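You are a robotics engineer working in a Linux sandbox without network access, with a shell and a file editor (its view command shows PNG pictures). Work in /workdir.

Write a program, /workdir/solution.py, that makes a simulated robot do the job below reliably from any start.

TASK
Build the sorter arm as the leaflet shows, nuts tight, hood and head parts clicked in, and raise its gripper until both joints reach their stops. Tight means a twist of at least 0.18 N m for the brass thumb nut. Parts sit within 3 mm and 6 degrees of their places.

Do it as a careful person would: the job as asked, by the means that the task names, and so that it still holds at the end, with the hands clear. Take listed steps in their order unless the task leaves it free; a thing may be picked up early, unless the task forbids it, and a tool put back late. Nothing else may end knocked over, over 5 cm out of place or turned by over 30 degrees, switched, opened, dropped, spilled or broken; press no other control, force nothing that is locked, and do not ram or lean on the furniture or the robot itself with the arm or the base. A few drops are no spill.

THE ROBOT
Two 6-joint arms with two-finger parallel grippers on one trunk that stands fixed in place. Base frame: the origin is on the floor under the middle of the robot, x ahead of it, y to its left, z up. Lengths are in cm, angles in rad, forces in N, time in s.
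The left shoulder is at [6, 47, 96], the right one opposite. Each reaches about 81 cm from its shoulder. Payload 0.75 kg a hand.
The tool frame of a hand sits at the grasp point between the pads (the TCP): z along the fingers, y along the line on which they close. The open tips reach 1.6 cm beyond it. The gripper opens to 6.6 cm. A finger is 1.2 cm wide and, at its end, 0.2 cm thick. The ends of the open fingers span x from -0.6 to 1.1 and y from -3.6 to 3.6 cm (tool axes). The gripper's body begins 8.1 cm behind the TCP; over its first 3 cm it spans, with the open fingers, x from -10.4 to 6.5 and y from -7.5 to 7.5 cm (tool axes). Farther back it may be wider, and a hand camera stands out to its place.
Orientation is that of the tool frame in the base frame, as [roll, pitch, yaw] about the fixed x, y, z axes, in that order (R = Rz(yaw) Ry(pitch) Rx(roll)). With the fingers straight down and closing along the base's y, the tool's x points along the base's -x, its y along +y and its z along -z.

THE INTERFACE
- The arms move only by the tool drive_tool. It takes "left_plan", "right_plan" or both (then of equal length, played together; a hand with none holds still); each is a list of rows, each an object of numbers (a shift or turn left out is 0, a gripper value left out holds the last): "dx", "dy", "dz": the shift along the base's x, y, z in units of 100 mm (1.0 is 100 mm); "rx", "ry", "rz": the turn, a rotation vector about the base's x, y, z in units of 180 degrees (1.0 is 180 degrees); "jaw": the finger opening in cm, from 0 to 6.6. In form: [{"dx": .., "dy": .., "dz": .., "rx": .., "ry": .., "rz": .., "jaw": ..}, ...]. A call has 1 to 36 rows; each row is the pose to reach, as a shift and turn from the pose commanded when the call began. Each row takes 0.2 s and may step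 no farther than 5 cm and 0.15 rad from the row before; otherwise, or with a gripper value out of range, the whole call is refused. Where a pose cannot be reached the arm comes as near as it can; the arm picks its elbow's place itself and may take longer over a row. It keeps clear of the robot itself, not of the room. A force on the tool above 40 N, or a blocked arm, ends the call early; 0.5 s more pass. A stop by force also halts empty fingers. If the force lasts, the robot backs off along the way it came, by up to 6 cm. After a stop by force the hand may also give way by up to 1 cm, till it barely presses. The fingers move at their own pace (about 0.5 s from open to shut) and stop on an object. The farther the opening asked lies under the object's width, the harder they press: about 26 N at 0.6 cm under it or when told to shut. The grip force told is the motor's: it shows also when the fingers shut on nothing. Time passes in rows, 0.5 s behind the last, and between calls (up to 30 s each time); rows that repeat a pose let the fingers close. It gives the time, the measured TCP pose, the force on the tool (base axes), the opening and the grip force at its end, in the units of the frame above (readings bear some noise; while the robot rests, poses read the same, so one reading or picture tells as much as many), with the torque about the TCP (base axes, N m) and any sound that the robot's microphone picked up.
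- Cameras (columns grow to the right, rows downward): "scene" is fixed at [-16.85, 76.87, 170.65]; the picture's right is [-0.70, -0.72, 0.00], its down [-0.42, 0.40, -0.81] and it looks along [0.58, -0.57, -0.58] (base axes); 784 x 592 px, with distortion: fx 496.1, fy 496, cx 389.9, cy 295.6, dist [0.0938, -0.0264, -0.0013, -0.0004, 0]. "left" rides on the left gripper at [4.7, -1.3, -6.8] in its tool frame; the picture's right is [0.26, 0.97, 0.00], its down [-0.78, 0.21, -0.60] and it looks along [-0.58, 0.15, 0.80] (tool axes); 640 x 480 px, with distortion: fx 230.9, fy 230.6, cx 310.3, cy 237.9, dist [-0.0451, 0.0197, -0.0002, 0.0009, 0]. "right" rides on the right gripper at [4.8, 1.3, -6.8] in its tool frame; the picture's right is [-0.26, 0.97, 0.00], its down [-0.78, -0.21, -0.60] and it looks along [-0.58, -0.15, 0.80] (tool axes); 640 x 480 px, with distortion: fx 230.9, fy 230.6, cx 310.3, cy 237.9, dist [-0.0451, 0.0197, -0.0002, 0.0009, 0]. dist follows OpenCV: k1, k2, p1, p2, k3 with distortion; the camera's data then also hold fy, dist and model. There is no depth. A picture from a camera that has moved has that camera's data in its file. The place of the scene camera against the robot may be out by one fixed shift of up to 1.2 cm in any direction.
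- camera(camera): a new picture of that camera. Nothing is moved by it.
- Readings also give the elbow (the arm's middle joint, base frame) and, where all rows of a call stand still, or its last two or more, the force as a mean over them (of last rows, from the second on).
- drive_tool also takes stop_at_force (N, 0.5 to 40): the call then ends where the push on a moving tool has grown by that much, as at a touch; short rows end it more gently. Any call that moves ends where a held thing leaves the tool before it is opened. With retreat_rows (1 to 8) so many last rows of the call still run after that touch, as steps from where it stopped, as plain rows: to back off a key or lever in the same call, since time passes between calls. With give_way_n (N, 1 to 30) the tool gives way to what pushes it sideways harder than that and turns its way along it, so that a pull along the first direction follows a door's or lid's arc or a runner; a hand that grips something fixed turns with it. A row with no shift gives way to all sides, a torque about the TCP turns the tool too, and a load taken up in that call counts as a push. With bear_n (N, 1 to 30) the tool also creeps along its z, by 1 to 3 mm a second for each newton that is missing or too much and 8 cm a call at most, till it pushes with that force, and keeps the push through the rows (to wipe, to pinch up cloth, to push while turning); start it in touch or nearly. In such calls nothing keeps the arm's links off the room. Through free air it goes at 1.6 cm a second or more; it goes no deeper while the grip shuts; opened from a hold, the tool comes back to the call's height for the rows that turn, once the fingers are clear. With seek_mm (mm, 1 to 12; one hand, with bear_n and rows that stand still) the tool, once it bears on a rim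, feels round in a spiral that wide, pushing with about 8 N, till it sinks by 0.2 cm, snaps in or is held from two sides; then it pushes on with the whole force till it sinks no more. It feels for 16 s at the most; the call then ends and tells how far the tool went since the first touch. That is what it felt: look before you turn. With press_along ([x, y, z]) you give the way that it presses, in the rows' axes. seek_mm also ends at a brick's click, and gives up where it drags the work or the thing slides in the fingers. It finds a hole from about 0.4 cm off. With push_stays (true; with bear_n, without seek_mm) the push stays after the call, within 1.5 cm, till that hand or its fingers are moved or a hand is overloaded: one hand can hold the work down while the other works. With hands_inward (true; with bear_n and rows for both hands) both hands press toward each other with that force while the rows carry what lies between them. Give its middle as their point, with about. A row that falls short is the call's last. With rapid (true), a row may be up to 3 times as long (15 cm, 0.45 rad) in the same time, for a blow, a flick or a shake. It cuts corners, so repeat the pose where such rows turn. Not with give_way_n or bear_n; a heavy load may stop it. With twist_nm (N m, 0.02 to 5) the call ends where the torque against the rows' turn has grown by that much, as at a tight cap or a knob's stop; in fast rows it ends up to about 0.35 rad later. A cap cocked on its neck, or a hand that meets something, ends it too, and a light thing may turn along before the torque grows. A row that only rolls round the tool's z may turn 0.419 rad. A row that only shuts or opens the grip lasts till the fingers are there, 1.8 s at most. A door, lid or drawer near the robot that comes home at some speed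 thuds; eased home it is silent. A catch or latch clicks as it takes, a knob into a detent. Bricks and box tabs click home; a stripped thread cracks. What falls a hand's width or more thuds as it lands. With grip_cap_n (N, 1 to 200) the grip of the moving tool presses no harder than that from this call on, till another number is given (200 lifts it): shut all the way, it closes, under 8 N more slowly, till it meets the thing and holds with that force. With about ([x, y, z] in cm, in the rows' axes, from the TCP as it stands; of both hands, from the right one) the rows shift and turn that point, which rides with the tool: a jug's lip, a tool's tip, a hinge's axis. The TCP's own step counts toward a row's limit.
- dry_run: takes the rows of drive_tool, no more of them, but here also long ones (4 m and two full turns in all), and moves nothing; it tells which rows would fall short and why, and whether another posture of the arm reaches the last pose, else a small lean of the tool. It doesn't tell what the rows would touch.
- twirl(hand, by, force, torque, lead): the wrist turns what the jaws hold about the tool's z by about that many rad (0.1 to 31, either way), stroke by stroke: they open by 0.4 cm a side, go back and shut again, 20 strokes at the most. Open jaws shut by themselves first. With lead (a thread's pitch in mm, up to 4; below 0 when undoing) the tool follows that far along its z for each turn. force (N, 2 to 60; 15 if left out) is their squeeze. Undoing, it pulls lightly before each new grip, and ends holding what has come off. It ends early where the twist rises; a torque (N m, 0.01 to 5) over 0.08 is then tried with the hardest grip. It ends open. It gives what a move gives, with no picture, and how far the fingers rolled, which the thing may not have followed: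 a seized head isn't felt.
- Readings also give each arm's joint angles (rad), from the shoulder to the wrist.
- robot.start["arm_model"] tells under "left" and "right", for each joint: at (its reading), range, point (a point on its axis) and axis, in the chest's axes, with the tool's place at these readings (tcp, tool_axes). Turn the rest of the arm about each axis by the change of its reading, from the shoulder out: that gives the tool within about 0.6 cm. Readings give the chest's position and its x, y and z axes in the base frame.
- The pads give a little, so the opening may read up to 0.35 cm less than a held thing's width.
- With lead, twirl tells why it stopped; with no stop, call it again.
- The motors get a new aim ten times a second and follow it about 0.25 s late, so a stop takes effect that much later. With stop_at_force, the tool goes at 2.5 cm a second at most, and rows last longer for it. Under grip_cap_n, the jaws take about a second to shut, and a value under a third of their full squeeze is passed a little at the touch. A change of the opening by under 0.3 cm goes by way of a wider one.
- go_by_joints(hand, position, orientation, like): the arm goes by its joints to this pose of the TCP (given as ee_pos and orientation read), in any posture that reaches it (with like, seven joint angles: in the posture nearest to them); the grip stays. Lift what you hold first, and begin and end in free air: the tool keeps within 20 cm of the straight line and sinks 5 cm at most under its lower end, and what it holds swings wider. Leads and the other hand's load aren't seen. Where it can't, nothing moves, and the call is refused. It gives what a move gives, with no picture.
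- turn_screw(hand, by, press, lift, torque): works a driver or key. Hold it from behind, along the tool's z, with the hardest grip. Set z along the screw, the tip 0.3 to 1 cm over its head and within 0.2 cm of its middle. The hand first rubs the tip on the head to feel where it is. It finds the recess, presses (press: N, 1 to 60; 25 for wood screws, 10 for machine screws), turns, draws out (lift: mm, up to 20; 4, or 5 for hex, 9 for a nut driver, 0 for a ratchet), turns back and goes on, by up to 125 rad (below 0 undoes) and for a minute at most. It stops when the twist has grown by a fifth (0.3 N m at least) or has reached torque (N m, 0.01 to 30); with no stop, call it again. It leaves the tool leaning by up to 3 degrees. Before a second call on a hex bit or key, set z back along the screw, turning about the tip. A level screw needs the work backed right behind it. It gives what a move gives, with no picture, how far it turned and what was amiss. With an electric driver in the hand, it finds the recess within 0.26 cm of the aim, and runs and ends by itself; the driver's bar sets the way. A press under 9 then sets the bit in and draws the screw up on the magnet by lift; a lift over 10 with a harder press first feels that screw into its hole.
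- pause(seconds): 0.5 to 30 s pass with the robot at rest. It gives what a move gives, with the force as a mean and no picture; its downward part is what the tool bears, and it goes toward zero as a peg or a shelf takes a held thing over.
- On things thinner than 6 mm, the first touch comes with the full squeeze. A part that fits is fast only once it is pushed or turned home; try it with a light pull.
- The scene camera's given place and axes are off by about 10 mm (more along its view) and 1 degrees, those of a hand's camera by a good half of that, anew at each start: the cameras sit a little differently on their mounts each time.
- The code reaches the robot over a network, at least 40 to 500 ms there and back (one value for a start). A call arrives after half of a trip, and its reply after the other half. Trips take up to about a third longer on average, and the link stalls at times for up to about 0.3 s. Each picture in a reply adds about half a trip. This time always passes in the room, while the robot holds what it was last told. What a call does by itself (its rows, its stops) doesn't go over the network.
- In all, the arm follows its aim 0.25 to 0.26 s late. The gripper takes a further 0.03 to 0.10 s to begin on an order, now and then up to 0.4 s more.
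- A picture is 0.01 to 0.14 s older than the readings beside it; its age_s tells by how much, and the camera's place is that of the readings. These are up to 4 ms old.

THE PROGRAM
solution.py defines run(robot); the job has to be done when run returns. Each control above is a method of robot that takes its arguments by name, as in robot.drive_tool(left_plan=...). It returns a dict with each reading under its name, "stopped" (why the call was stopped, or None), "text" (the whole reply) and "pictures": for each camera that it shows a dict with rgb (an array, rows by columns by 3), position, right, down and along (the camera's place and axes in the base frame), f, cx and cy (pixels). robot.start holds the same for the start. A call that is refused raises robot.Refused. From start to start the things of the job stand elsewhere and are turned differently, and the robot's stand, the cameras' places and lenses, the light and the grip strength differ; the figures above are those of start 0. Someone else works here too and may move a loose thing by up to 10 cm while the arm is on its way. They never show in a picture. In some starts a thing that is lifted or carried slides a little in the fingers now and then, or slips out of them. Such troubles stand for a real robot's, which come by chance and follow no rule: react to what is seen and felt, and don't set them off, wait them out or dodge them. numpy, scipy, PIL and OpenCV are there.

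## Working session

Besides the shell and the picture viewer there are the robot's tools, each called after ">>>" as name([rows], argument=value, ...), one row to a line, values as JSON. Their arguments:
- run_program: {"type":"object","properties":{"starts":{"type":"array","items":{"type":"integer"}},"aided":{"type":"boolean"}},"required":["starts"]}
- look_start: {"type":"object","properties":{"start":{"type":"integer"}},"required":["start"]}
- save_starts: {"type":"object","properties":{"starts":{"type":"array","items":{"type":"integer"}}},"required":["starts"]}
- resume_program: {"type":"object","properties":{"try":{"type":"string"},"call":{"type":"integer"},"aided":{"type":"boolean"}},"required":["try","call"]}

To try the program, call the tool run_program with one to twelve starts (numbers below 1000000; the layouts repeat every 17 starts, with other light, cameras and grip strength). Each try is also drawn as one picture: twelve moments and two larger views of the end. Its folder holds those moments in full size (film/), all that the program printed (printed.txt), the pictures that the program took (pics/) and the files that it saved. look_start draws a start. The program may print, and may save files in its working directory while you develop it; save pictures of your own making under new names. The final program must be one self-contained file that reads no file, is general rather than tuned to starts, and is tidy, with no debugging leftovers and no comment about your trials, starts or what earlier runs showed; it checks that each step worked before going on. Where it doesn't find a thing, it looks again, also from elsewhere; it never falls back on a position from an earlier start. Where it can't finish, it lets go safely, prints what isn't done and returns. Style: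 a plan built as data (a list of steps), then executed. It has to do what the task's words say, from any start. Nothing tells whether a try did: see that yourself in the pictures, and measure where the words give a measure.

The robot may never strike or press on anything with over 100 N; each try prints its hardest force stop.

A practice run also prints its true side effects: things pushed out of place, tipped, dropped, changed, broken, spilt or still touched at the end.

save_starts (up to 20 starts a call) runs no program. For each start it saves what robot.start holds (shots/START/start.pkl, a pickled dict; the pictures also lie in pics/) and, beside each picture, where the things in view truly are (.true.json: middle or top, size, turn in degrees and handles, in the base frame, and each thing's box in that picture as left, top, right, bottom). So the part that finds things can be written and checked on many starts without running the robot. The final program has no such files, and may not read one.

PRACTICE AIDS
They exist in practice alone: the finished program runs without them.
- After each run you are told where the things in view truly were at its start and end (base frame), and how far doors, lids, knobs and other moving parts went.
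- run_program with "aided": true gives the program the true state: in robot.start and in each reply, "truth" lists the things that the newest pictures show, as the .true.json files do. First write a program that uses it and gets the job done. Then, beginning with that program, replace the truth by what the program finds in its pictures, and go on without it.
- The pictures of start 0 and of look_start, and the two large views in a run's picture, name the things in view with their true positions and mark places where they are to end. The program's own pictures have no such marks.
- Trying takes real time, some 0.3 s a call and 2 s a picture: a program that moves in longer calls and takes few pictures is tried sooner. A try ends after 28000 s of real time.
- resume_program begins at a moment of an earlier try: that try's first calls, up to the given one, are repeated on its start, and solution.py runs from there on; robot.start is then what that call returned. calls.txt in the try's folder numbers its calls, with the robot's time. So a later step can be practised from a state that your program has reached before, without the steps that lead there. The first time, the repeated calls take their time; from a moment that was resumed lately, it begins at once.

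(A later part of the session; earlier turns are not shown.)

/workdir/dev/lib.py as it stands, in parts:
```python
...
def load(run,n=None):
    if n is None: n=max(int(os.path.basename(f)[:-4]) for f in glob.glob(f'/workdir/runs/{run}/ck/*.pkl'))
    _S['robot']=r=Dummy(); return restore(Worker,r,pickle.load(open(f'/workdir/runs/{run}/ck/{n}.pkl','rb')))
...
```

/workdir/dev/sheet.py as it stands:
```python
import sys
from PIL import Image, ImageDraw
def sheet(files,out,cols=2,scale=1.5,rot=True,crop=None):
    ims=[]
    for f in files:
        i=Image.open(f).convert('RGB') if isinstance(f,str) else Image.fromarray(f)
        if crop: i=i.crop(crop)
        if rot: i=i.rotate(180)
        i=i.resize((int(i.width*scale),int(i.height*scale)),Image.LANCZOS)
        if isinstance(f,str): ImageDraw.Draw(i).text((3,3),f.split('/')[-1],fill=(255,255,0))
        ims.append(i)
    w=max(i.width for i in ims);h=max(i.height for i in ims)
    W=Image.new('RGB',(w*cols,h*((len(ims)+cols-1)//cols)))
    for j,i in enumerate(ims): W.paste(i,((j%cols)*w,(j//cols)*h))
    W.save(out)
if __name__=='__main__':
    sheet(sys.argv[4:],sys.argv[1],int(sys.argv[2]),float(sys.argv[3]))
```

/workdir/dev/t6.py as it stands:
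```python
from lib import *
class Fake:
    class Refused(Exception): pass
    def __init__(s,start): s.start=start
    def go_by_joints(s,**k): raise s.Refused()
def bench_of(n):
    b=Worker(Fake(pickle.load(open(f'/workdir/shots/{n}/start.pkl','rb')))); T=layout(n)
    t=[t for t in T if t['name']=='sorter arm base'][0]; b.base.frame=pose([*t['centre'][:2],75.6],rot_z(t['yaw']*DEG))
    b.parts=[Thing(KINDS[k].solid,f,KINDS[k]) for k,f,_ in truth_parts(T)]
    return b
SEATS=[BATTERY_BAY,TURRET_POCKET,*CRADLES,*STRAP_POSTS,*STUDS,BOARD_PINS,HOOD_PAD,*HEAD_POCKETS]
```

```bash
cd /workdir && cat src/e_arm.py
```

```text
# ---------------------------------------------------------------- the arms

class Trouble(Exception):
    """A step didn't go as planned."""


class Arm:
    """One arm. Poses are those of the true fingers; errors holds what the joint readings leave out:
    six joint offsets, a shift of the shoulder and a shift of the tool."""

    MAX_STRETCH, MAX_BIAS = 60.25, np.array([0.35, 0.35, 0.45, 0.02, 0.02, 0.02])

    def __init__(self, robot, side):
        self.robot, self.side = robot, side
        self.sign = 1 if side == 'left' else -1
        self.chain = Chain((6, 47 * self.sign, 96), -self.sign)
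        self.errors = np.zeros(12)
        self.held = self.grasp = self.in_hand = self.gripped = None
        self.bias, self.clicks, self.earlier_clicks = np.zeros(6), 0, 0
        self.take(robot.start)
        self.aim = self.order = self.sense = self.command = None
        data = robot.start['pictures'][side]
        left, _, right = np.linalg.svd(np.array([data['right'], data['down'], data['along']], float).T)
        self.mount = inv(self.reading) @ pose(data['position'], left @ right)
        self.relax()

    def take(self, reply):
        def value(name):
            return reply[f'{self.side}_{name}']
        self.reply = reply
        self.reading = pose(value('ee_pos'), Rotation.from_euler('xyz', value('orientation')).as_matrix())
        self.angles = self.chain.inverse(self.reading, np.array(value('joint angles'))[[0, 1, 3, 4, 5, 6]])
        self.gap, self.force = value('finger_gap'), np.array(value('wrist_force'))
        self.twist = -float(self.reading[:3, 2] @ value('torque'))
        self.listen(str(reply.get('heard')))

    def listen(self, heard):
        """Counts the clicks that still hold. A held part that pops without a push may have clicked unheard."""
        unheard = self.held and self.clicks <= self.earlier_clicks and self.force[2] < 6
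        self.clicks += heard.count('snap') - (0 if unheard else heard.count('pop'))

    def hold(self, part, grasp, in_hand):
        self.held, self.grasp, self.in_hand, self.gripped = part, grasp, in_hand, in_hand
        self.earlier_clicks = self.clicks

    def relax(self, angles=None):
        """Lets the arm rest where it is (or at these angles) without pushing, and fixes the commanded pose there."""
        self.aim, self.sense = self.angles if angles is None else angles, np.zeros(6)
        self.order = self.order_for(self.aim)
        self.command = self.pose_for(self.order)
        try:
            self.take(self.robot.go_by_joints(
                hand=self.side, position=self.command[:3, 3].tolist(), like=self.reply[f'{self.side}_joint angles'],
                orientation=Rotation.from_matrix(self.command[:3, :3]).as_euler('xyz').tolist()))
            fixed = not self.reply['stopped']
        except self.robot.Refused:
            fixed = False
        if not fixed:
            self.command = self.reading

    def order_for(self, angles):
        """The joint order that brings the readings to these angles, against sag and friction."""
        reach = norm((self.chain.links(angles)[2] - self.chain.shoulder)[:2])
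        friction = np.array([0.0022, 0.003 + 0.00024 * reach, 0.006, 0.002, 0.0025, 0.0025])
        order = angles + friction * self.sense - (0, 0.00042 * reach, 0.008 + 0.006 * ramp(angles[2], 1.1, 0.7), 0, 0, 0)
        order[2] = max(order[2], ELBOW_SKEW + 0.06)
        return order

    def tool_at(self, angles, errors=None):
        errors = self.errors if errors is None else errors
        return shifted(self.chain.forward(angles + errors[:6]), errors[6:9]) @ pose(errors[9:])

    @property
    def tool(self):
        return self.tool_at(self.angles)

    def angles_for(self, tool):
        """The readings at which the fingers have this pose, or None if it is out of reach."""
        tool = shifted(tool @ pose(-self.errors[9:]), -self.errors[6:9])
        angles = self.chain.inverse(tool) - self.errors[:6]
        bend = angles[2] - ELBOW_SKEW
        inside = (angles > JOINT_LOW).all() and (angles < JOINT_HIGH).all() and angles[4] > 0.15 and bend > 0.13
        return angles if inside and self.chain.stretch(tool) < self.MAX_STRETCH else None

    def pose_for(self, order):
        return nudged(self.chain.forward(order), self.bias)

    def rows_through(self, orders, pace):
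        """Poses that lead through the joint orders in steps of at most pace (cm)."""
        poses, last = [], self.order
        for order in orders:
            for count in itertools.count(1):
                leg = [self.pose_for(q) for q in np.linspace(last, order, count + 1)]
                steps = [difference(b, a) for a, b in zip(leg, leg[1:])]
                if all(norm(step[:3]) < pace and norm(step[3:]) < min(0.125, 0.06 * pace) for step in steps):
                    break
            poses += leg[1:]
            last = order
        return poses

    def send(self, poses, jaw=None, **options):
        """Plays the poses; gives the reason if the robot stopped on the way."""
        for first in range(0, len(poses), 36):
            rows = []
            for goal in poses[first:first + 36]:
                step = difference(goal, self.command) / (10, 10, 10, math.pi, math.pi, math.pi)
                rows.append(dict(zip(('dx', 'dy', 'dz', 'rx', 'ry', 'rz'), step.tolist()), **({} if jaw is None else {'jaw': jaw})))
            self.take(self.robot.drive_tool(**{self.side + '_plan': rows}, **options))
            self.command = goal
            stopped = self.reply['stopped'] or 'hand out of reach' in self.reply['text'] and f'the {self.side} arm fell short'
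            if stopped:
                self.relax()
                return stopped
        return None

    def follow(self, path, pace=3.0, free=True, jaw=None, **options):
        """Drives the readings along a path of joint angles. In free air the remaining error is learnt."""
        orders = []
        for angles in path:
            self.sense = np.where(np.abs(angles - self.aim) > 0.0015, np.sign(angles - self.aim), self.sense)
            self.aim = angles
            orders.append(self.order_for(angles))
        poses = self.rows_through(orders, pace)
        self.order = orders[-1]
        stopped = self.send(poses + poses[-1:], jaw, **options)
        if free and not stopped and self.force[2] > 13:
            self.relax()
            return f'something is in the way of the {self.side} hand'
        if free and not stopped:
            error = np.clip(difference(self.reading, self.chain.forward(self.aim)), -self.MAX_BIAS, self.MAX_BIAS)
            self.bias = np.clip(self.bias - 0.45 * error, -self.MAX_BIAS, self.MAX_BIAS)
        return stopped

    def line(self, *goals):
        """Joint angles along straight lines from the aim through the goals."""
        path, last = [], self.tool_at(self.aim)
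        for goal in goals:
            step = difference(goal, last)
            count = int(max(norm(step[:3]) / 1.2, norm(step[3:]) / 0.1)) + 1
            path += [self.angles_for(nudged(last, step * (k + 1) / count)) for k in range(count)]
            last = goal
        if path[-1] is None:
            raise Trouble(f'the {self.side} arm does not reach')
        return [angles for angles in path if angles is not None]

    def glide(self, *goals, pace=1.25, **options):
        return self.follow(self.line(*goals), pace, **options)

    def aloft(self, tool, back=0.0):
        """Joint angles for the tool, drawn toward the shoulder by back or as far as its reach asks."""
        inward = unit((self.chain.shoulder - tool[:3, 3]) * (1, 1, 0))
        postures = (self.angles_for(shifted(tool, distance * inward)) for distance in np.arange(back, 40, 0.3))
        return next((angles for angles in postures if angles is not None), None)

    def rise(self, height):
        angles = self.aloft(raised(self.tool, height))
        if angles is None:
            raise Trouble(f'the {self.side} arm does not reach')
        return self.glide(self.tool_at(angles))

    def settle(self, goal, tolerance=0.08, tries=3):
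        """Comes down on the goal again and again, so that friction acts alike, till the fingers are there."""
        for _ in range(tries):
            error = difference(self.tool, goal)
            if norm(error[:2]) < tolerance and abs(error[2]) < 2.5 * tolerance and norm(error[3:]) < 0.15 * tolerance:
                break
            top = raised(goal, 1.0)
            top = top if self.angles_for(top) is not None else goal
            stopped = self.glide(top, goal)
            if stopped:
                raise Trouble(stopped)

    def touch_down(self, goal, deepest):
        """Goes down, from a little above the goal's height to deepest below it, till something bears the hand."""
        unloaded = self.force[2]
        for depth in np.arange(0, deepest + 0.3, 0.4):
            stopped = self.glide(raised(goal, -depth), pace=0.6, free=False)
            lag = self.tool[2, 3] - goal[2, 3] + depth
            if stopped or lag > 0.7 or lag > 0.1 and self.force[2] > unloaded + 3:
                return True
        return False

    @property
    def rolled(self):
        return self.chain.sign * self.aim[5]

    def roll(self, angle, rest=2, **options):
        """Turns the last joint alone (above 0: clockwise as the hand sees it)."""
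        count = int(abs(angle) / 0.4) + 1
        poses = [self.command @ pose(axes=rot_z(angle * (k + 1) / count)) for k in range(count)]
        step = np.array([0, 0, 0, 0, 0, self.chain.sign * angle])
        self.aim, self.order = self.aim + step, self.order + step
        return self.send(poses + poses[-1:] * rest, **options)

    def grip(self, jaw, squeeze=200):
        self.send([self.command] * 3, float(min(jaw, WIDE_OPEN)), grip_cap_n=squeeze)


class Calibration:
    """A Kalman filter over both arms' errors and the base's place (x, y, z, yaw), fed with sightings of the base."""

    ARM_SPREAD = [0.02, 0.02, 0.02, 0.05, 0.05, 0.05, 0.5, 0.5, 0.5, 0.1, 0.1, 0.1]
    WOBBLE = np.array([0.08, 0.08, 0.08, 0.003, 0.003, 0.003])

    def __init__(self, arms):
        self.arms = arms
        self.state = np.r_[arms[0].errors, arms[1].errors, 0, 0, DESK + FEET, 0]
        self.covariance = np.diag(np.r_[self.ARM_SPREAD, self.ARM_SPREAD, 1, 1, 0.1, 1] ** 2)

    def base(self, state=None):
        x, y, z, yaw = (self.state if state is None else state)[24:]
        return pose((x, y, z), rot_z(yaw))

    def restart_base(self, frame):
        for index, value, spread in ((24, frame[0, 3], 10), (25, frame[1, 3], 10), (27, yaw_of(frame), 0.5)):
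            self.state[index] = value
            self.covariance[index] = self.covariance[:, index] = 0
            self.covariance[index, index] = spread ** 2

    def loosen_base(self, distance):
        self.covariance[24:, 24:] += np.diag((distance * np.array([1, 1, 0, 0.06])) ** 2)

    def update(self, arm, angles, fit):
        """Takes in a fit of the base; gives the likeliest pose of the base in that camera's frame."""
        first = 12 * self.arms.index(arm)

        def sighted(values):
            eye = arm.tool_at(angles, values[first:first + 12]) @ pose(values[28:31], rot(values[31:])) @ arm.mount
            return inv(eye) @ self.base(values[:28])

        def misfit(values):
            return difference(inv(fit.hinge) @ sighted(values) @ inv(fit.frame) @ fit.hinge, np.eye(4))

        start = values = np.r_[self.state, np.zeros(6)]
        covariance = np.diag(np.r_[np.zeros(24), 0.02, 0.02, 0, 0.0005, self.WOBBLE] ** 2)
        covariance[:28, :28] += self.covariance
        for _ in range(3):
            error = misfit(values)
            slopes = np.array([(misfit(values + 1e-5 * axis) - error) / 1e-5 for axis in np.eye(34)]).T
            gain = covariance @ slopes.T @ np.linalg.inv(slopes @ covariance @ slopes.T + 4 * np.linalg.inv(fit.information))
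            values = start - gain @ (error + slopes @ (start - values))
        self.state, self.covariance = values[:28], (covariance - gain @ slopes @ covariance)[:28, :28]
        for number, each in enumerate(self.arms):
            each.errors = self.state[12 * number:12 * number + 12]
        return sighted(values)
```

```bash
cd /workdir && cat src/f_world.py
```

```text
# ---------------------------------------------------------------- what is on the desk

PINCH = pose((0, 0, 1.0))


@dataclass(eq=False)
class Thing:
    solid: Solid
    frame: np.ndarray
    kind: Kind = None
    seat: Seat = None
    sureness: float = 0.0
    surprises: int = 0
    astray: bool = False


def clearance(solid, frame, things, within=2.5):
    return min([within] + [gap_between(solid, inv(thing.frame) @ frame, thing.solid, within) for thing in things])


def tipped_over(kind, frame, turn):
    """The part's pose after that turn about its core."""
    return pose(apply(frame, kind.core), rot(turn) @ frame[:3, :3]) @ pose(-kind.core)


def turns_of(kind, frame):
    """The poses in which the part is the same as in this one."""
    return [frame @ pose(axes=rot_z(2 * math.pi * k / kind.folds)) for k in range(kind.folds)]


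def lie_of(kind, frame):
    """The part's nearest posture, and the turn that would lay it level in that posture."""
    turns = turns_of(kind, frame)
    posture, up = max(((posture, turn[:3, :3] @ posture.up) for posture in kind.postures for turn in turns), key=lambda each: each[1][2])
    return posture, np.cross(up, UP) / np.sinc(math.acos(min(up[2], 1.0)) / math.pi)


class View:
    """A hand camera's picture, with the arm's readings at that moment."""

    def __init__(self, arm, data, tint):
        self.arm, self.angles, self.gap = arm, arm.angles, round(arm.gap, 2)
        self.picture = Picture(data, tint)

    @property
    def eye(self):
        return self.arm.tool_at(self.angles) @ self.arm.mount

    def blockers(self, things=()):
        into = inv(self.eye)
        return [(fingers(self.gap), inv(self.arm.mount))] + [(thing.solid, into @ thing.frame) for thing in things]

    def onto(self, pixels, height):
        """Where the pixels' rays meet a level plane."""
        eye = self.eye
        rays = self.picture.rays(pixels) @ eye[:3, :3].T
        return eye[:3, 3] + rays * ((height - eye[2, 3]) / np.minimum(rays[:, 2:], -1e-3))


def fit_mount(view):
    """The camera's place on the hand, from the outline of the fingers. The given place is least sure along the view."""
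    mount = view.arm.mount
    starts = [mount @ pose((x, y, z)) for x, y in ((0, -0.6), (0, 0.6), (-0.6, 0), (0.6, 0)) for z in np.arange(-3, 3.1, 0.4)]
    fits = [Fit(view.picture, fingers(view.gap), inv(start), inv(mount), [0.8] * 3 + [0.005] * 3, (), 45, (12, 10, 8, 5, 3))
            for start in starts]
    return max(fits, key=lambda fit: fit.score)


def base_guesses(view, count=8):
    """Places on the desk at which the base's orange pieces would best cover the picture's orange."""
    orange = cv2.GaussianBlur(view.picture.looks(ORANGE), (0, 0), 5)
    orange = np.minimum(orange, 0.3) - 0.5 * np.minimum(cv2.GaussianBlur(orange, (0, 0), 18), 0.3)
    marks = np.array([middle for middle, material in zip(BASE.middles, BASE.materials) if material == ORANGE])
    marks = np.r_[marks, rectangle((PAD_X - 2, PAD_X + 2), (FRONT_Y - 1, FRONT_Y + 1), 1.9)]
    places = np.array([(x, y, DESK + FEET) for x in np.arange(25, 66, 1.2) for y in np.arange(-25, 32, 1.2)])
    into, found = inv(view.eye), []
    for yaw in np.arange(0, 360, 6) * DEG:
        points = apply(into, (places[:, None] + marks @ rot_z(yaw).T).reshape(-1, 3))
        pixels = view.picture.pixels(ideal_of(points)).reshape(len(places), -1, 2)
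        scores = (sample(orange, pixels) * view.picture.shows(points).reshape(len(places), -1)).sum(1)
        found += [(scores[k], pose(places[k], rot_z(yaw))) for k in np.argsort(-scores)[:12]]
    guesses = []
    for _, frame in sorted(found, key=lambda item: -item[0]):
        if all(norm(difference(frame, other) * (1, 1, 1, 0, 0, 12)) > 2.4 for other in guesses):
            guesses.append(frame)
            if len(guesses) == count:
                break
    return guesses


def blobs(view, colour, blockers, threshold, on_known):
    """Middle (px) and area (px) of each patch of that colour beside the known things, or also on them where they lack it."""
    look = cv2.GaussianBlur(view.picture.looks(colour), (0, 0), 1.0)
    mask = cv2.morphologyEx((look > threshold).astype(np.uint8), cv2.MORPH_OPEN, np.ones((3, 3), np.uint8))
    rows, columns = np.nonzero(mask[::2, ::2])
    if len(rows):
        known = np.zeros(mask[::2, ::2].shape, np.uint8)
        material = cast_all(blockers, view.picture.rays(2 * np.c_[columns, rows]))[1]
        known[rows, columns] = np.isin(material, (colour, FINGER, PLAIN, KNURL, HOLE)) if on_known else material != NOTHING
        mask[cv2.dilate(cv2.resize(known, mask.shape[::-1], interpolation=cv2.INTER_NEAREST), np.ones((7, 7), np.uint8)) > 0] = 0
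    mask = cv2.morphologyEx(mask, cv2.MORPH_CLOSE, np.ones((5, 5), np.uint8))
    _, _, stats, middles = cv2.connectedComponentsWithStats(mask)
    return [(middle, stat[4]) for middle, stat in zip(middles[1:], stats[1:]) if stat[4] >= 20]


def fit_loose(view, kind, frame, blockers, spread, search=0, reaches=(4, 3, 2), start=np.zeros(6)):
    """Fits a part that lies about; spread is along and about the desk's axes. Gives the fit and the part's pose."""
    eye = view.eye
    hinge = inv(eye) @ pose(apply(frame, kind.core))
    spacing = min(3.0, max(1.5, 45 / norm(hinge[:3, 3])))
    fit = Fit(view.picture, kind.solid, inv(eye) @ frame, hinge, spread, blockers, search, reaches, spacing, start)
    return fit, eye @ fit.frame


def turn_fits(view, kind, posture, place, blockers, keep=3):
    """The best fits of a part that has that posture and its core near that place, turned in any way."""
    eye, trials = view.eye, []
    distance = norm(place - eye[:3, 3])
    search = int(min(24, 300 / distance))
    for lying in kind.lying(posture, 15):
        frame = pose(place, lying[:3, :3]) @ pose(-kind.core)
        outline = Outline(view.picture, kind.solid, inv(eye) @ frame, blockers, 110 / distance)
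        if np.count_nonzero(outline.telling) > 8:
            trials.append((outline.best_shift(view.picture, inv(eye) @ frame, search)[1], frame))
    trials.sort(key=lambda trial: -trial[0])
    return [fit_loose(view, kind, frame, blockers, [2, 2, 0.4, 0.04, 0.04, 0.3], search, (4, 3, 3, 2)) for _, frame in trials[:keep]]


def colour_lead(view, solid, frames, blockers):
    """How much better (-1 to 1) the first of two poses explains the colours where the two would look different."""
    frames = [inv(view.eye) @ frame for frame in frames]
    corners = view.picture.pixels(ideal_of(np.concatenate([apply(frame, solid.corners) for frame in frames])))
    low, high = np.clip([corners.min(0), corners.max(0)], 0, view.picture.size - 1)
    pixels = np.stack(np.meshgrid(*np.linspace(low, high, 60).T), -1).reshape(-1, 2)
    rays = view.picture.rays(pixels)
    casts = [cast_all([(solid, frame), *blockers], rays) for frame in frames]
    materials = [np.where(which == 0, material, NOTHING) for _, material, which in casts]
    differ = materials[0] != materials[1]
    matches = np.full((2, len(pixels)), 0.5)
    for colour in LOOKS.keys() & set(solid.materials):
        look = np.minimum(view.picture.looks(colour, pixels[None])[0], 1)
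        matches = np.where(np.equal(materials, colour), look, matches)
    return float((matches[0] - matches[1])[differ].sum() / (np.count_nonzero(differ) + 40))


class Bench:
    """The robot's arms and all that is known about the things in front of them."""

    def __init__(self, robot):
        self.robot = robot
        self.arms = [Arm(robot, 'left'), Arm(robot, 'right')]
        self.calibration = Calibration(self.arms)
        self.tints = {'left': [], 'right': []}
        self.base = Thing(BASE, self.calibration.base())
        self.parts, self.mistakes, self.setbacks, self.snags = [], [], [], []
        self.landmarks, self.shares = BASE, np.zeros(2)

    @property
    def desk(self):
        return self.calibration.base()[2, 3] - FEET

    @property
    def clicks(self):
        return sum(arm.clicks for arm in self.arms)

    def loose(self, kind):
        return [part for part in self.parts if part.kind is kind and not part.seat]

    def part_in(self, seat):
        return next((part for part in self.parts if part.seat is seat), None)

    def grudge(self, arm, line):
        """The cost of doing something again with an arm and a direction that met with trouble in this step."""
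        return 0.7 * sum(failed is arm and line @ other > 0.9 for failed, other in self.setbacks)

    def missing(self):
        return [kind for kind in KINDS.values() if sum(part.kind is kind for part in self.parts) < kind.number]

    def look(self, arm, wide=False):
        """Takes a picture. Wide ones, which mostly show the desk, tell the camera's colour cast."""
        data, tints = self.robot.camera(camera=arm.side)['pictures'][arm.side], self.tints[arm.side]
        view = View(arm, data, None if wide or not tints else np.median(tints, axis=0))
        if wide:
            tints.append(view.picture.tint)
        if arm.held:
            arm.held.frame = arm.tool @ arm.in_hand
        mark('look')  # dev
        return view

    def move_base(self, frame):
        for part in self.parts:
            if part.seat:
                part.frame = frame @ inv(self.base.frame) @ part.frame
        self.base.frame = frame

    def renew_landmarks(self):
        """The parts that are in place help to find the base."""
        seated = [part for part in self.parts if part.seat and part.kind.colour != GLASS]
        self.landmarks = Solid(self.base.solid.pieces + [
            piece for part in seated for piece in moved(inv(self.base.frame) @ part.frame, part.solid.pieces)])

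    def move_joints(self, shares):
        """Takes the kit's arm, with the parts in its head, to be raised by these shares of its joints' ranges."""
        base = self.base.frame
        for part in filter(None, map(self.part_in, HEAD_POCKETS)):
            part.frame = base @ lifted(shares)[1] @ inv(base @ lifted(self.shares)[1]) @ part.frame
        self.shares, self.base.solid = shares, base_solid(shares)
        self.renew_landmarks()

    def sight_head(self, view):
        """Finds how far the kit's arm is raised; gives the head's distance from its end position (infinite if it isn't seen)."""
        base = inv(view.eye) @ self.base.frame
        head = Solid(forearm_pieces() + [piece for seat in HEAD_POCKETS if self.part_in(seat)
                                         for piece in moved(seat.frame, KINDS[seat.kind].solid.pieces)])

        def fit_at(shares):
            guess, spread = base @ lifted(np.array(shares))[1], [1.5, 0.5, 1.5, 0.01, 0.05, 0.025]
            return Fit(view.picture, head, guess, guess @ pose(HEAD_MIDDLE), spread, view.blockers(), 27, (8, 6, 4, 3, 2))

        fit = fit_at(self.shares)
        if fit.score < 0.5:
            fit = max([fit, *map(fit_at, itertools.product(np.linspace(0, 1, 7), np.linspace(0, 1, 4)))], key=lambda each: each.evidence)
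        keep('head', view, fit)  # dev
        if fit.score < 0.35 or fit.found < 15:
            return math.inf
        seen = inv(base) @ fit.frame @ pose(HEAD_MIDDLE)

        def misfit(shares):
            return difference(seen, lifted(np.array(shares))[1] @ pose(HEAD_MIDDLE))[[0, 2, 4]] * (1, 1, 8)

        self.move_joints(np.array(min(itertools.product(np.linspace(0, 1, 41), repeat=2), key=lambda shares: norm(misfit(shares)))))
        note(' head', fit.score, fit.found, self.shares * JOINT_RANGES / DEG, misfit((1, 1)), joints_now())  # dev
        return norm(misfit((1, 1)) * (0.3, 1, 0.5))

    def accept_base(self, view, fit):
        sighted = self.calibration.update(view.arm, view.angles, fit)
        self.move_base(view.eye @ sighted)

    def search_base(self, view):
        """Looks for the base anywhere in the picture."""
        fits = []
        for frame in base_guesses(view):
            guess = inv(view.eye) @ frame
            fits.append(Fit(view.picture, BASE, guess, guess, [2, 2, 2, 0.08, 0.08, 0.1], view.blockers(),
                            search=10, reaches=(10, 8, 6, 5, 4, 3, 2)))
        fit = max(fits, key=lambda each: each.found)
        if fit.score < 0.4 or fit.found < 50:
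            return None
        self.calibration.restart_base(view.eye @ fit.frame)
        self.accept_base(view, fit)
        return fit

    def fit_base(self, view):
        """Fits the base near its known place; it looks wider only if much of it should show and doesn't."""
        guess, hinge = inv(view.eye) @ self.calibration.base(), inv(view.arm.mount)
        blockers = view.blockers([part for part in self.parts if part.kind.colour == GLASS or not part.seat])
        spread = np.array([1, 1, 1, 0.05, 0.05, 0.05])
        fit = Fit(view.picture, self.landmarks, guess, hinge, 0.25 * spread, blockers)
        for search, reaches in ((21, (10, 8, 6, 4, 3, 2)), (39, (12, 10, 8, 6, 4, 3, 2))):
            if fit.score < 0.6 and fit.count > 80:
                wider = Fit(view.picture, self.landmarks, guess, hinge, 0.8 * spread, blockers, search, reaches)
                fit = wider if wider.score > min(0.45, fit.score + 0.25) and wider.found > 1.15 * fit.found else fit
        keep('base', view, fit)  # dev
        by_plain_edges = fit.merit > 0.8 and fit.agree.sum() > 20
        return fit if by_plain_edges or max(fit.score, fit.merit - 0.08) > 0.33 and fit.found > 12 else None

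    def sight_base(self, view):
        """Refines the calibration by a picture taken in free air."""
        fit = self.fit_base(view)
        if fit:
            surprise = norm(difference(view.eye @ fit.frame, self.calibration.base()) * (1, 1, 0, 0, 0, 15))
            if self.parts and surprise > 0.6:
                self.calibration.loosen_base(0.3 * surprise)
            self.accept_base(view, fit)
        return fit

    def near(self, view, place, radius, things):
        """The things that may hide something at that place."""
        eye = view.eye[:3, 3]
        line = np.linspace(eye, place, 12)
        return [thing for thing in things if thing.solid.distance(apply(inv(thing.frame), line), radius + 2).min() < radius + 2]

    def resting_place(self, view, pixel, height):
        """The first place on a pixel's ray that is no more than that high above the base with its parts, or above a tray."""
        into = inv(self.base.frame)
        places = [view.onto(pixel, floor + height)[0] for floor in np.arange(self.desk + 0.4, self.desk + 13, 0.4)[::-1]]
        return next((place for place in places[:-1] if self.landmarks.cast(apply(into, place), -UP[None])[0][0] < height + 0.2), places[-1])

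    def spots(self, views, colour, known, threshold, astray):
        """Patches of a colour within the working area, grouped by place: lists of (area, view, pixel)."""
        groups, reach = [], 28 if astray else 21
        for view in views:
            for pixel, area in blobs(view, colour, view.blockers(known), threshold, astray):
                place = self.resting_place(view, pixel, 1.4)
                ahead, aside = np.abs(place - self.base.frame[:3, 3])[:2]
                size = area * (norm(place - view.eye[:3, 3]) / view.picture.focal) ** 2
                if ahead < reach and aside < reach + 49 and 0.8 < size < 70:
                    group = next((group for middle, group in groups if norm(middle - place) < 2.0), None)
                    if group is None:
                        groups.append((place, group := []))
                    group.append((area, view, pixel))
        return [(place, sorted(group, key=lambda spot: -spot[0])) for place, group in groups]

    def weigh(self, views, kind, frame, known):
        """How well a part at that pose agrees with all the views, and the pose refined by them."""
        merits, weights, steps = [0.3], [25.0], [np.zeros(6)]
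        for view in views:
            core = apply(frame, kind.core)
            if view.picture.shows(apply(inv(view.eye), core[None]))[0] and norm(core - view.eye[:3, 3]) < 48:
                blockers = view.blockers(self.near(view, core, kind.radius, known))
                fit, found = fit_loose(view, kind, frame, blockers, [0.3, 0.3, 0.3, 0.04, 0.04, 0.05], 4, (3, 2))
                merits.append(fit.merit)
                weights.append(fit.count)
                steps.append(difference(found, frame))
        step = np.average(steps, axis=0, weights=np.array(weights) * np.array(merits) ** 3)
        return np.average(merits, weights=weights), nudged(frame, step)

    def readings(self, views, kind, posture, spots, known):
        """The poses that a part in that posture may have behind these spots, each with its merit in all the views."""
        fits = []
        for _, view, pixel in spots:
            place = self.resting_place(view, pixel, kind.height_of(kind.core, posture))
            fits += turn_fits(view, kind, posture, place, view.blockers(self.near(view, place, kind.radius, known)))
        frames = [frame for fit, frame in sorted(fits, key=lambda each: -each[0].merit)[:4] if fit.merit > 0.35]
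        tried = []
        for frame in frames + [frame @ HALF_TURN for frame in frames[:kind.folds == 1]]:
            if all(norm(difference(frame, other) * (1, 1, 1, 3, 3, 3)) > 0.7 for other in tried):
                tried.append(frame)
                yield self.weigh(views, kind, frame, known)

    def candidates(self, views, kinds, known, threshold, astray):
        """Each way to read a patch in the views as one of these kinds of part: (merit, part), the best first."""
        found = []
        for colour in {kind.colour for kind in kinds}:
            for (_, group), kind in itertools.product(self.spots(views, colour, known, threshold, astray), kinds):
                for posture in kind.postures[:None if astray else 1] if kind.colour == colour else ():
                    for merit, frame in self.readings(views, kind, posture, group[:2], known):
                        doubts = sum(other is kind and lie is posture and norm(at - frame[:3, 3]) < 1.5 for other, lie, at in self.mistakes)
                        merit -= 0.1 * doubts + 0.03 * (posture is not UPRIGHT)
                        found.append((merit, Thing(kind.solid, frame, kind, astray=astray)))
        return sorted(found, key=lambda each: -each[0])

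    def has_footing(self, part):
        """Whether the desk, a tray or the base is close under the part, and the part isn't inside the base."""
        core, lowest = apply(part.frame, part.kind.core), apply(part.frame, part.solid.corners)[:, 2].min()
        span = 0.45 * part.kind.radius * np.array([-1, 1])
        spots = apply(inv(self.base.frame), core + np.r_[rectangle(span, span, 0), [(0, 0, 0)]])
        on_base = any(0 < self.landmarks.cast(spot, -UP[None])[0][0] < core[2] - lowest + 1.0 for spot in spots)
        return (on_base or lowest < self.desk + 1.6) and clearance(part.solid, part.frame, [self.base]) > -0.5

    def take_stock(self, views, astray=False, least=0.4):
        """Adds the parts that the views show and that aren't known yet; no two of them share a place.
        Parts that have gone astray may lie farther off, on the base, or toppled over."""
        for threshold in (0.5, 0.35, 0.65):
            for merit, part in self.candidates(views, self.missing(), [self.base] + self.parts, threshold, astray):
                beside = [other if other.seat else Thing(other.solid, raised(other.frame, part.frame[2, 3] - other.frame[2, 3]))
                          for other in self.parts]
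                apart = clearance(part.solid, part.frame, beside) > -0.2 - 0.3 * astray
                if merit > least and part.kind in self.missing() and apart and self.has_footing(part):
                    self.parts.append(part)
                    note(' found', part.kind.name, merit, lie_of(part.kind, part.frame)[0], apply(part.frame, part.kind.core)) if astray else 0  # dev

    def fit_part(self, view, part, frame, slack):
        """Fits a part within about slack (cm) of that pose. It stands level unless the picture says otherwise."""
        kind = part.kind
        others = [thing for thing in [self.base] + self.parts if thing is not part]
        blockers = view.blockers(self.near(view, apply(frame, kind.core), kind.radius, others))
        turn = 0.03 + 0.08 * slack
        starts = [np.array([0, 0, z * min(slack, 0.5), 0, 0, yaw * turn]) for z, yaw in ((0, 0), (1, 0), (-1, 0), (0, 1), (0, -1))]

        def best(guess, tipping):
            spread = [slack, slack, 0.15 + 0.3 * slack, tipping, tipping, turn]
            fits = [fit_loose(view, kind, guess, blockers, spread, 0, (4, 3, 2))]
            fits += [fit_loose(view, kind, guess, blockers, spread, int(10 + 24 * slack), (8, 6, 4, 3, 2), start) for start in starts]
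            return max(fits, key=lambda each: each[0].evidence)

        levelling = lie_of(kind, frame)[1]
        fit, found = best(tipped_over(kind, frame, levelling), 0.012)
        guesses = [found, frame]
        if slack > 1 and fit.merit < 0.75:
            guesses += [tipped_over(kind, found, 20 * DEG * rot_z(heading)[0]) for heading in np.arange(0, 360, 60) * DEG]
        tipped, tipped_frame = max((best(guess, turn) for guess in guesses), key=lambda each: each[0].evidence)
        lead = (tipped.evidence - fit.evidence) / max(fit.count, 1)
        if norm(lie_of(kind, tipped_frame)[1]) > 2.5 * DEG and lead > (0.1 if norm(levelling) < 8 * DEG else -0.04):
            return tipped, tipped_frame
        return fit, found

    def sight_part(self, view, part, slack):
        fit, frame = self.fit_part(view, part, part.frame, slack)
        keep('part', view, fit)  # dev
        if fit.merit < 0.25:
            return None
        part.frame = frame
        return fit

    def check_turn(self, view, part, fit):
        """Weighs whether a part that was just sighted lies the other way round, and if so turns it in the mind."""
        leads = []
        for twin in part.kind.twins + part.kind.flips * part.astray:
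            other, frame = self.fit_part(view, part, part.frame @ twin, 0.3)
            colours = colour_lead(view, part.solid, (part.frame, frame), view.blockers())
            leads.append((fit.evidence - other.evidence + 30 * colours + 4 * part.astray, frame))
            note(' turn', fit.merit, other.merit, fit.evidence, other.evidence, colours)  # dev
        lead, frame = min(leads, key=lambda each: each[0], default=(0.0, None))
        part.sureness += lead
        if part.sureness < 0:
            part.frame, part.sureness = frame, -part.sureness
            raise Trouble('it lies the other way round')

    def sight_held(self, view):
        """Fits the part in the fingers. It stays close to how it was gripped unless the picture shows that it slid."""
        arm, into = view.arm, inv(view.arm.mount)
        blockers = view.blockers(self.near(view, arm.held.frame[:3, 3], arm.held.kind.radius, [self.base]))

        def fit_within(search, shift, turn):
            spread = shift, 0.05, shift, min(turn, 0.03), turn, max(0.03, 0.5 * turn)
            return Fit(view.picture, arm.held.solid, into @ arm.gripped, into @ PINCH, spread, blockers, search, (8, 6, 4, 3, 2))

        fit = firm = fit_within(0, 0.15, 0.008)
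        for search, shift, turn in ((0, 0.3, 0.1), (12, 0.3, 0.1), (30, 0.6, 0.25)):
            if fit.merit < (0.6 if search else 0.85):
                wider = fit_within(search, shift, turn)
                fit = wider if wider.evidence > fit.evidence + 0.1 * fit.count + 3 else fit
        keep('held', view, fit)  # dev
        self.held_fit = fit  # dev
        if fit.merit > 0.3:
            arm.in_hand = arm.mount @ fit.frame
            arm.held.frame = arm.tool @ arm.in_hand
            if fit is not firm:
                arm.gripped = arm.in_hand
```

```bash
cd /workdir && cat dev/t9.py; ls dev | tr '\n' ' '; ls shots | tr '\n' ' '
```

```text
from t6 import *
ORDER=[TURRET_POCKET,BATTERY_BAY]+SEATS[2:]
for n in map(int,sys.argv[1:]):
    b=bench_of(n); t0=time.time(); print(n,end=' ')
    for seat in ORDER:
        k=KINDS[seat.kind]; P=b.loose(k); s=seat.kind[:2]+seat.kind[-2:]
        if not P: print(s,'absent',end=' | '); continue
        p=P[0]
        try:
            for i in range(3):
                t=time.time(); l,p=best_of([(l.cost,l,p) for l,p in [(plan_leg(b,p,seat),p) for p in P]],'none'); P=[p]; s+=f' {l.arm.side[0]}{describe(l.grasp)}={l.cost:.1f}'+(f'[{time.time()-t:.0f}s]' if time.time()-t>8 else '')
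                if l.rest is None: break
                p.frame=l.rest; r=inv(b.base.frame)@l.rest; s+=f'>({r[0,3]:.0f},{r[1,3]:.0f})'
            p.frame=b.base.frame@seat.frame; p.seat=seat
            if seat.threaded: a,ax,_=plan_spin(b,p); s+=f' spin {a.side[0]}{tilt_of(pose(axes=ax@DOWN))/DEG:.0f}'
            if seat.clicks: a,g=plan_press(b,p); s+=f' press {a.side[0]}{tilt_of(g@pose(axes=DOWN))/DEG:.0f}'
        except Trouble as e: s+=' FAIL '+str(e)
        print(s,end=' | '); p.frame=b.base.frame@seat.frame; p.seat=seat
    try:
        a,ax=plan_lift(b); print('lift',a.side[0],ax[:,2],ax[2,1].round(),end=' ')
    except Trouble as e: print('FAIL',e)
    print(f'{time.time()-t0:.0f}s')
aid.py an1.py an2.py an3.py an4.py an5.py an6.py ba0.py basefit.pkl basefit2.pkl body1.py calls.py cams005.pkl chk.py colours.pkl crops.py e1.py e2.py e3.py e4.py e40.py e41.py e5.py e6.py e7.py e8.py ed.py err1.py err2.py fing0.py fing1.py fing2.py fing3.py fitbase.py fitbase2.py fitparts.py fr1.py fr2.py fr3.py full.py geo.py he.py hs.py l1.py lag1.py lag2.py lag3.py layouts.pkl leaf.py lens.py lib.py log.py m1.py m2.py m3.py m4.py mem.py mis.py mklay.py models0.py models1.py mount16.pkl n1.py n2.py nutflip.py p1.py p10.py p12.py p17.py p4.py pk.py plot.py rd.py replay.py sb.py sheet.py show.py slide.py slips.py st1.py sv.py t1.py t10.py t11.py t12.py t2.py t3.py t30.py t4.py t5.py t6.py t7.py t8.py t9.py tint1.py tn.py u1.py u2.py u3.py unused.py v1.py v2.py x1.py x2.py xl2.py xlib.py z1.py z2.py z3.py zoom.py 0 1 10 11 12 13 14 15 16 2 3 4 5 6 7 8 9 # NOTES (dev)
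```

```bash
cd /workdir && cat dev/t6.py | head -40; cat dev/lib.py | head -60; python - <<'E'
import json,glob
for n in range(17):
    f=glob.glob(f'shots/{n}/pics/*scene.true.json')[0]
    d=json.load(open(f))
    L=d if isinstance(d,list) else d.get('things',d)
    if n==0: print(str(L)[:1500])
E
```

```text
from lib import *
class Fake:
    class Refused(Exception): pass
    def __init__(s,start): s.start=start
    def go_by_joints(s,**k): raise s.Refused()
def bench_of(n):
    b=Worker(Fake(pickle.load(open(f'/workdir/shots/{n}/start.pkl','rb')))); T=layout(n)
    t=[t for t in T if t['name']=='sorter arm base'][0]; b.base.frame=pose([*t['centre'][:2],75.6],rot_z(t['yaw']*DEG))
    b.parts=[Thing(KINDS[k].solid,f,KINDS[k]) for k,f,_ in truth_parts(T)]
    return b
SEATS=[BATTERY_BAY,TURRET_POCKET,*CRADLES,*STRAP_POSTS,*STUDS,BOARD_PINS,HOOD_PAD,*HEAD_POCKETS]
import sys,pickle,glob,time,json
sys.path.insert(0,'/workdir/dev')
def _load(*names):
    for n in names:
        f=glob.glob(f'/workdir/src/{n}_*.py')[0]
        exec(compile(open(f).read(),f,'exec'),globals())
import os
_load(*[n for n in os.environ.get('MODS','abcdefghi') if glob.glob(f'/workdir/src/{n}_*.py')])
from rd import read_log, rgb as withrgb
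from sheet import sheet
from plot import panel, grid
np.set_printoptions(precision=2,suppress=True,linewidth=200)
def campose(p):
    u,_,vt=np.linalg.svd(np.array([p['right'],p['down'],p['along']],float).T); return pose(p['position'],u@vt)
def toolpose(r,side): return pose(r[side+'_ee_pos'],Rotation.from_euler('xyz',r[side+'_orientation']).as_matrix())
def overlay(pic,items,k=3,crop=None,pad=25,size=None,raw=None,turn=True):
    """items: (points in the camera frame, colours)"""
    im=np.clip(pic.rgb/256 if raw is None else raw,0,255).astype('u1')
    px=[pic.pixels(ideal_of(p)) for p,c in items]
    if crop is None: crop=(0,0,640,480)
    elif isinstance(crop,str):
        a=px[0] if len(px[0]) else np.array([[320,200]]); lo=a.min(0)-pad;hi=a.max(0)+pad
        if size: m=(lo+hi)/2;h=(hi-lo).max()/2;lo=m-h;hi=m+h
        crop=(*lo,*hi)
    if size: k=size/(crop[2]-crop[0])
    M=np.array([[k,0,-k*crop[0]],[0,k,-k*crop[1]]],float)
    im=cv2.warpAffine(im,M,(int(round((crop[2]-crop[0])*k)),int(round((crop[3]-crop[1])*k))),flags=cv2.INTER_CUBIC)
    for a,(p,c) in zip(px,items):
        c=np.broadcast_to(c,(len(a),3))
        for q,cc in zip(a,c): cv2.circle(im,(int((q[0]-crop[0])*k*16),int((q[1]-crop[1])*k*16)),int(16*(1.0 if k<3 else 1.3)),tuple(int(v) for v in cc),-1,cv2.LINE_AA,4)
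    return im[::-1,::-1].copy() if turn else im
def fitdots(f):
    if not hasattr(f,'agree') or len(f.agree)!=len(f.outline.points): return (np.zeros((0,3)),(0,0,0))
    return (apply(f.frame,f.outline.points),np.where((f.agree>0.2)[:,None],(0,255,0),np.where((f.outline.telling>0)[:,None],(255,0,255),(0,200,255))))
def label(im,t):
    for i,s in enumerate(t.split('\n')):
        cv2.putText(im,s,(3,13+14*i),0,0.45,(0,0,0),3);cv2.putText(im,s,(3,13+14*i),0,0.45,(255,255,0),1)
    return im
def bundle(make,par,free,views,iters=6,reaches=None,psig=0.5,verbose=True):
    """views: dicts pic, frame (solid in the camera), others(callable or list), sig; fits the free parameters and all the frames"""
    names=list(free); p0=np.array([par[n] for n in names])
    for it in range(iters):
        reach=(reaches or [4,4,3,3,2,2,2,2,2,2])[it]
        S=Solid(make(par)); dC=[]
        for n in names:
            q=dict(par);q[n]+=1e-3; dC.append((np.concatenate([np.r_[p[1],p[2]] for p in make(q)])-S.corners)/1e-3)
        dC=np.array(dC); K=len(names); A=np.eye(K)/psig**2; b=(p0-np.array([par[n] for n in names]))/psig**2; back=[]; rs=[]
        for v in views:
            pic=v['pic']; o=Outline(pic,S,v['frame'],v.get('others',()),2.5)
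            if len(o.points)<10: back.append(None); continue
            off,q=o.measure(pic,v['frame'],reach)
            if 'mask' in v: q=q*v['mask'](o)
            P=apply(v['frame'],o.points); al=(ideal_of(P)*o.normal).sum(1); rate=np.c_[o.normal,-al]*(pic.focal/P[:,2:])
            c=P.mean(0); Jv=np.c_[rate,np.cross(P-c,rate)]; e=S.edges[o.edge]
            dP=dC[:,e[:,0]]*(1-o.share)[:,None]+dC[:,e[:,1]]*o.share[:,None]
            Jp=np.einsum('knj,nj->nk',dP,rate@v['frame'][:3,:3])
            w=q/(1+(off/(0.4*reach))**2)**2; rs.append(off[q>0.3])
            H=(Jv.T*w)@Jv+np.diag(1/np.array(v.get('sig',[1,1,1,.1,.1,.1]))**2); B=(Jv.T*w)@Jp; g=(Jv.T*w)@off; Hi=np.linalg.inv(H)
            A+=(Jp.T*w)@Jp-B.T@Hi@B; b+=(Jp.T*w)@off-B.T@Hi@g; back.append((Hi,B,g,c))
        d=np.linalg.solve(A,b)
[{'name': 'sorter arm base', 'centre': [51.5, 11.1, 81.4], 'size': [36.5, 18.0, 12.8], 'yaw': -90.0, 'tilt': 0, 'foot_top_z': [75.0, 87.8], 'box': [309, 330, 404, 432]}, {'name': 'large servo', 'centre': [45.1, 55.2, 76.6], 'size': [6.6, 5.2, 2.5], 'yaw': 104.0, 'tilt': 0, 'foot_top_z': [75.4, 77.9], 'box': [232, 477, 268, 516]}, {'name': 'servo strap', 'centre': [54.1, 49.5, 76.5], 'size': [12.4, 1.8, 0.6], 'yaw': -90.0, 'tilt': 0, 'foot_top_z': [76.2, 76.8], 'box': [224, 433, 279, 475]}, {'name': 'large servo', 'centre': [45.8, 37.2, 76.6], 'size': [6.6, 5.2, 2.5], 'yaw': 84.0, 'tilt': 0, 'foot_top_z': [75.4, 77.9], 'box': [305, 425, 336, 456]}, {'name': 'servo strap', 'centre': [59.1, 49.5, 76.5], 'size': [12.4, 1.8, 0.6], 'yaw': -90.0, 'tilt': 0, 'foot_top_z': [76.2, 76.8], 'box': [212, 421, 266, 460]}, {'name': 'turret servo', 'centre': [46.5, -15.0, 78.4], 'size': [2.2, 5.4, 6.0], 'yaw': -90.0, 'tilt': 0, 'foot_top_z': [75.4, 81.4], 'box': [457, 316, 473, 331]}, {'name':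 'servo board', 'centre': [58.9, -39.1, 76.5], 'size': [6.0, 3.6, 1.6], 'yaw': 91.0, 'tilt': 13, 'foot_top_z': [75.0, 77.9], 'box': [469, 277, 488, 288]}, {'name': 'battery pack', 'centre': [47.6, -21.9, 76.4], 'size': [7.0, 3.4, 2.0], 'yaw': 89.0, 'tilt': 0, 'foot_top_z': [75.4, 77.4], 'box': [464, 311, 486, 330]}, {'name': 'brass thumb nut', 'centre': [59.2, 61.9, 75.7], 'size': [2.6, 2.6, 1.4], 'yaw': -137.0, 'tilt': 0, 'foot_top_z': [75.0, 76.4], 'box': [179, 470, 195, 485]}, {'name': 'brass thumb nu
```

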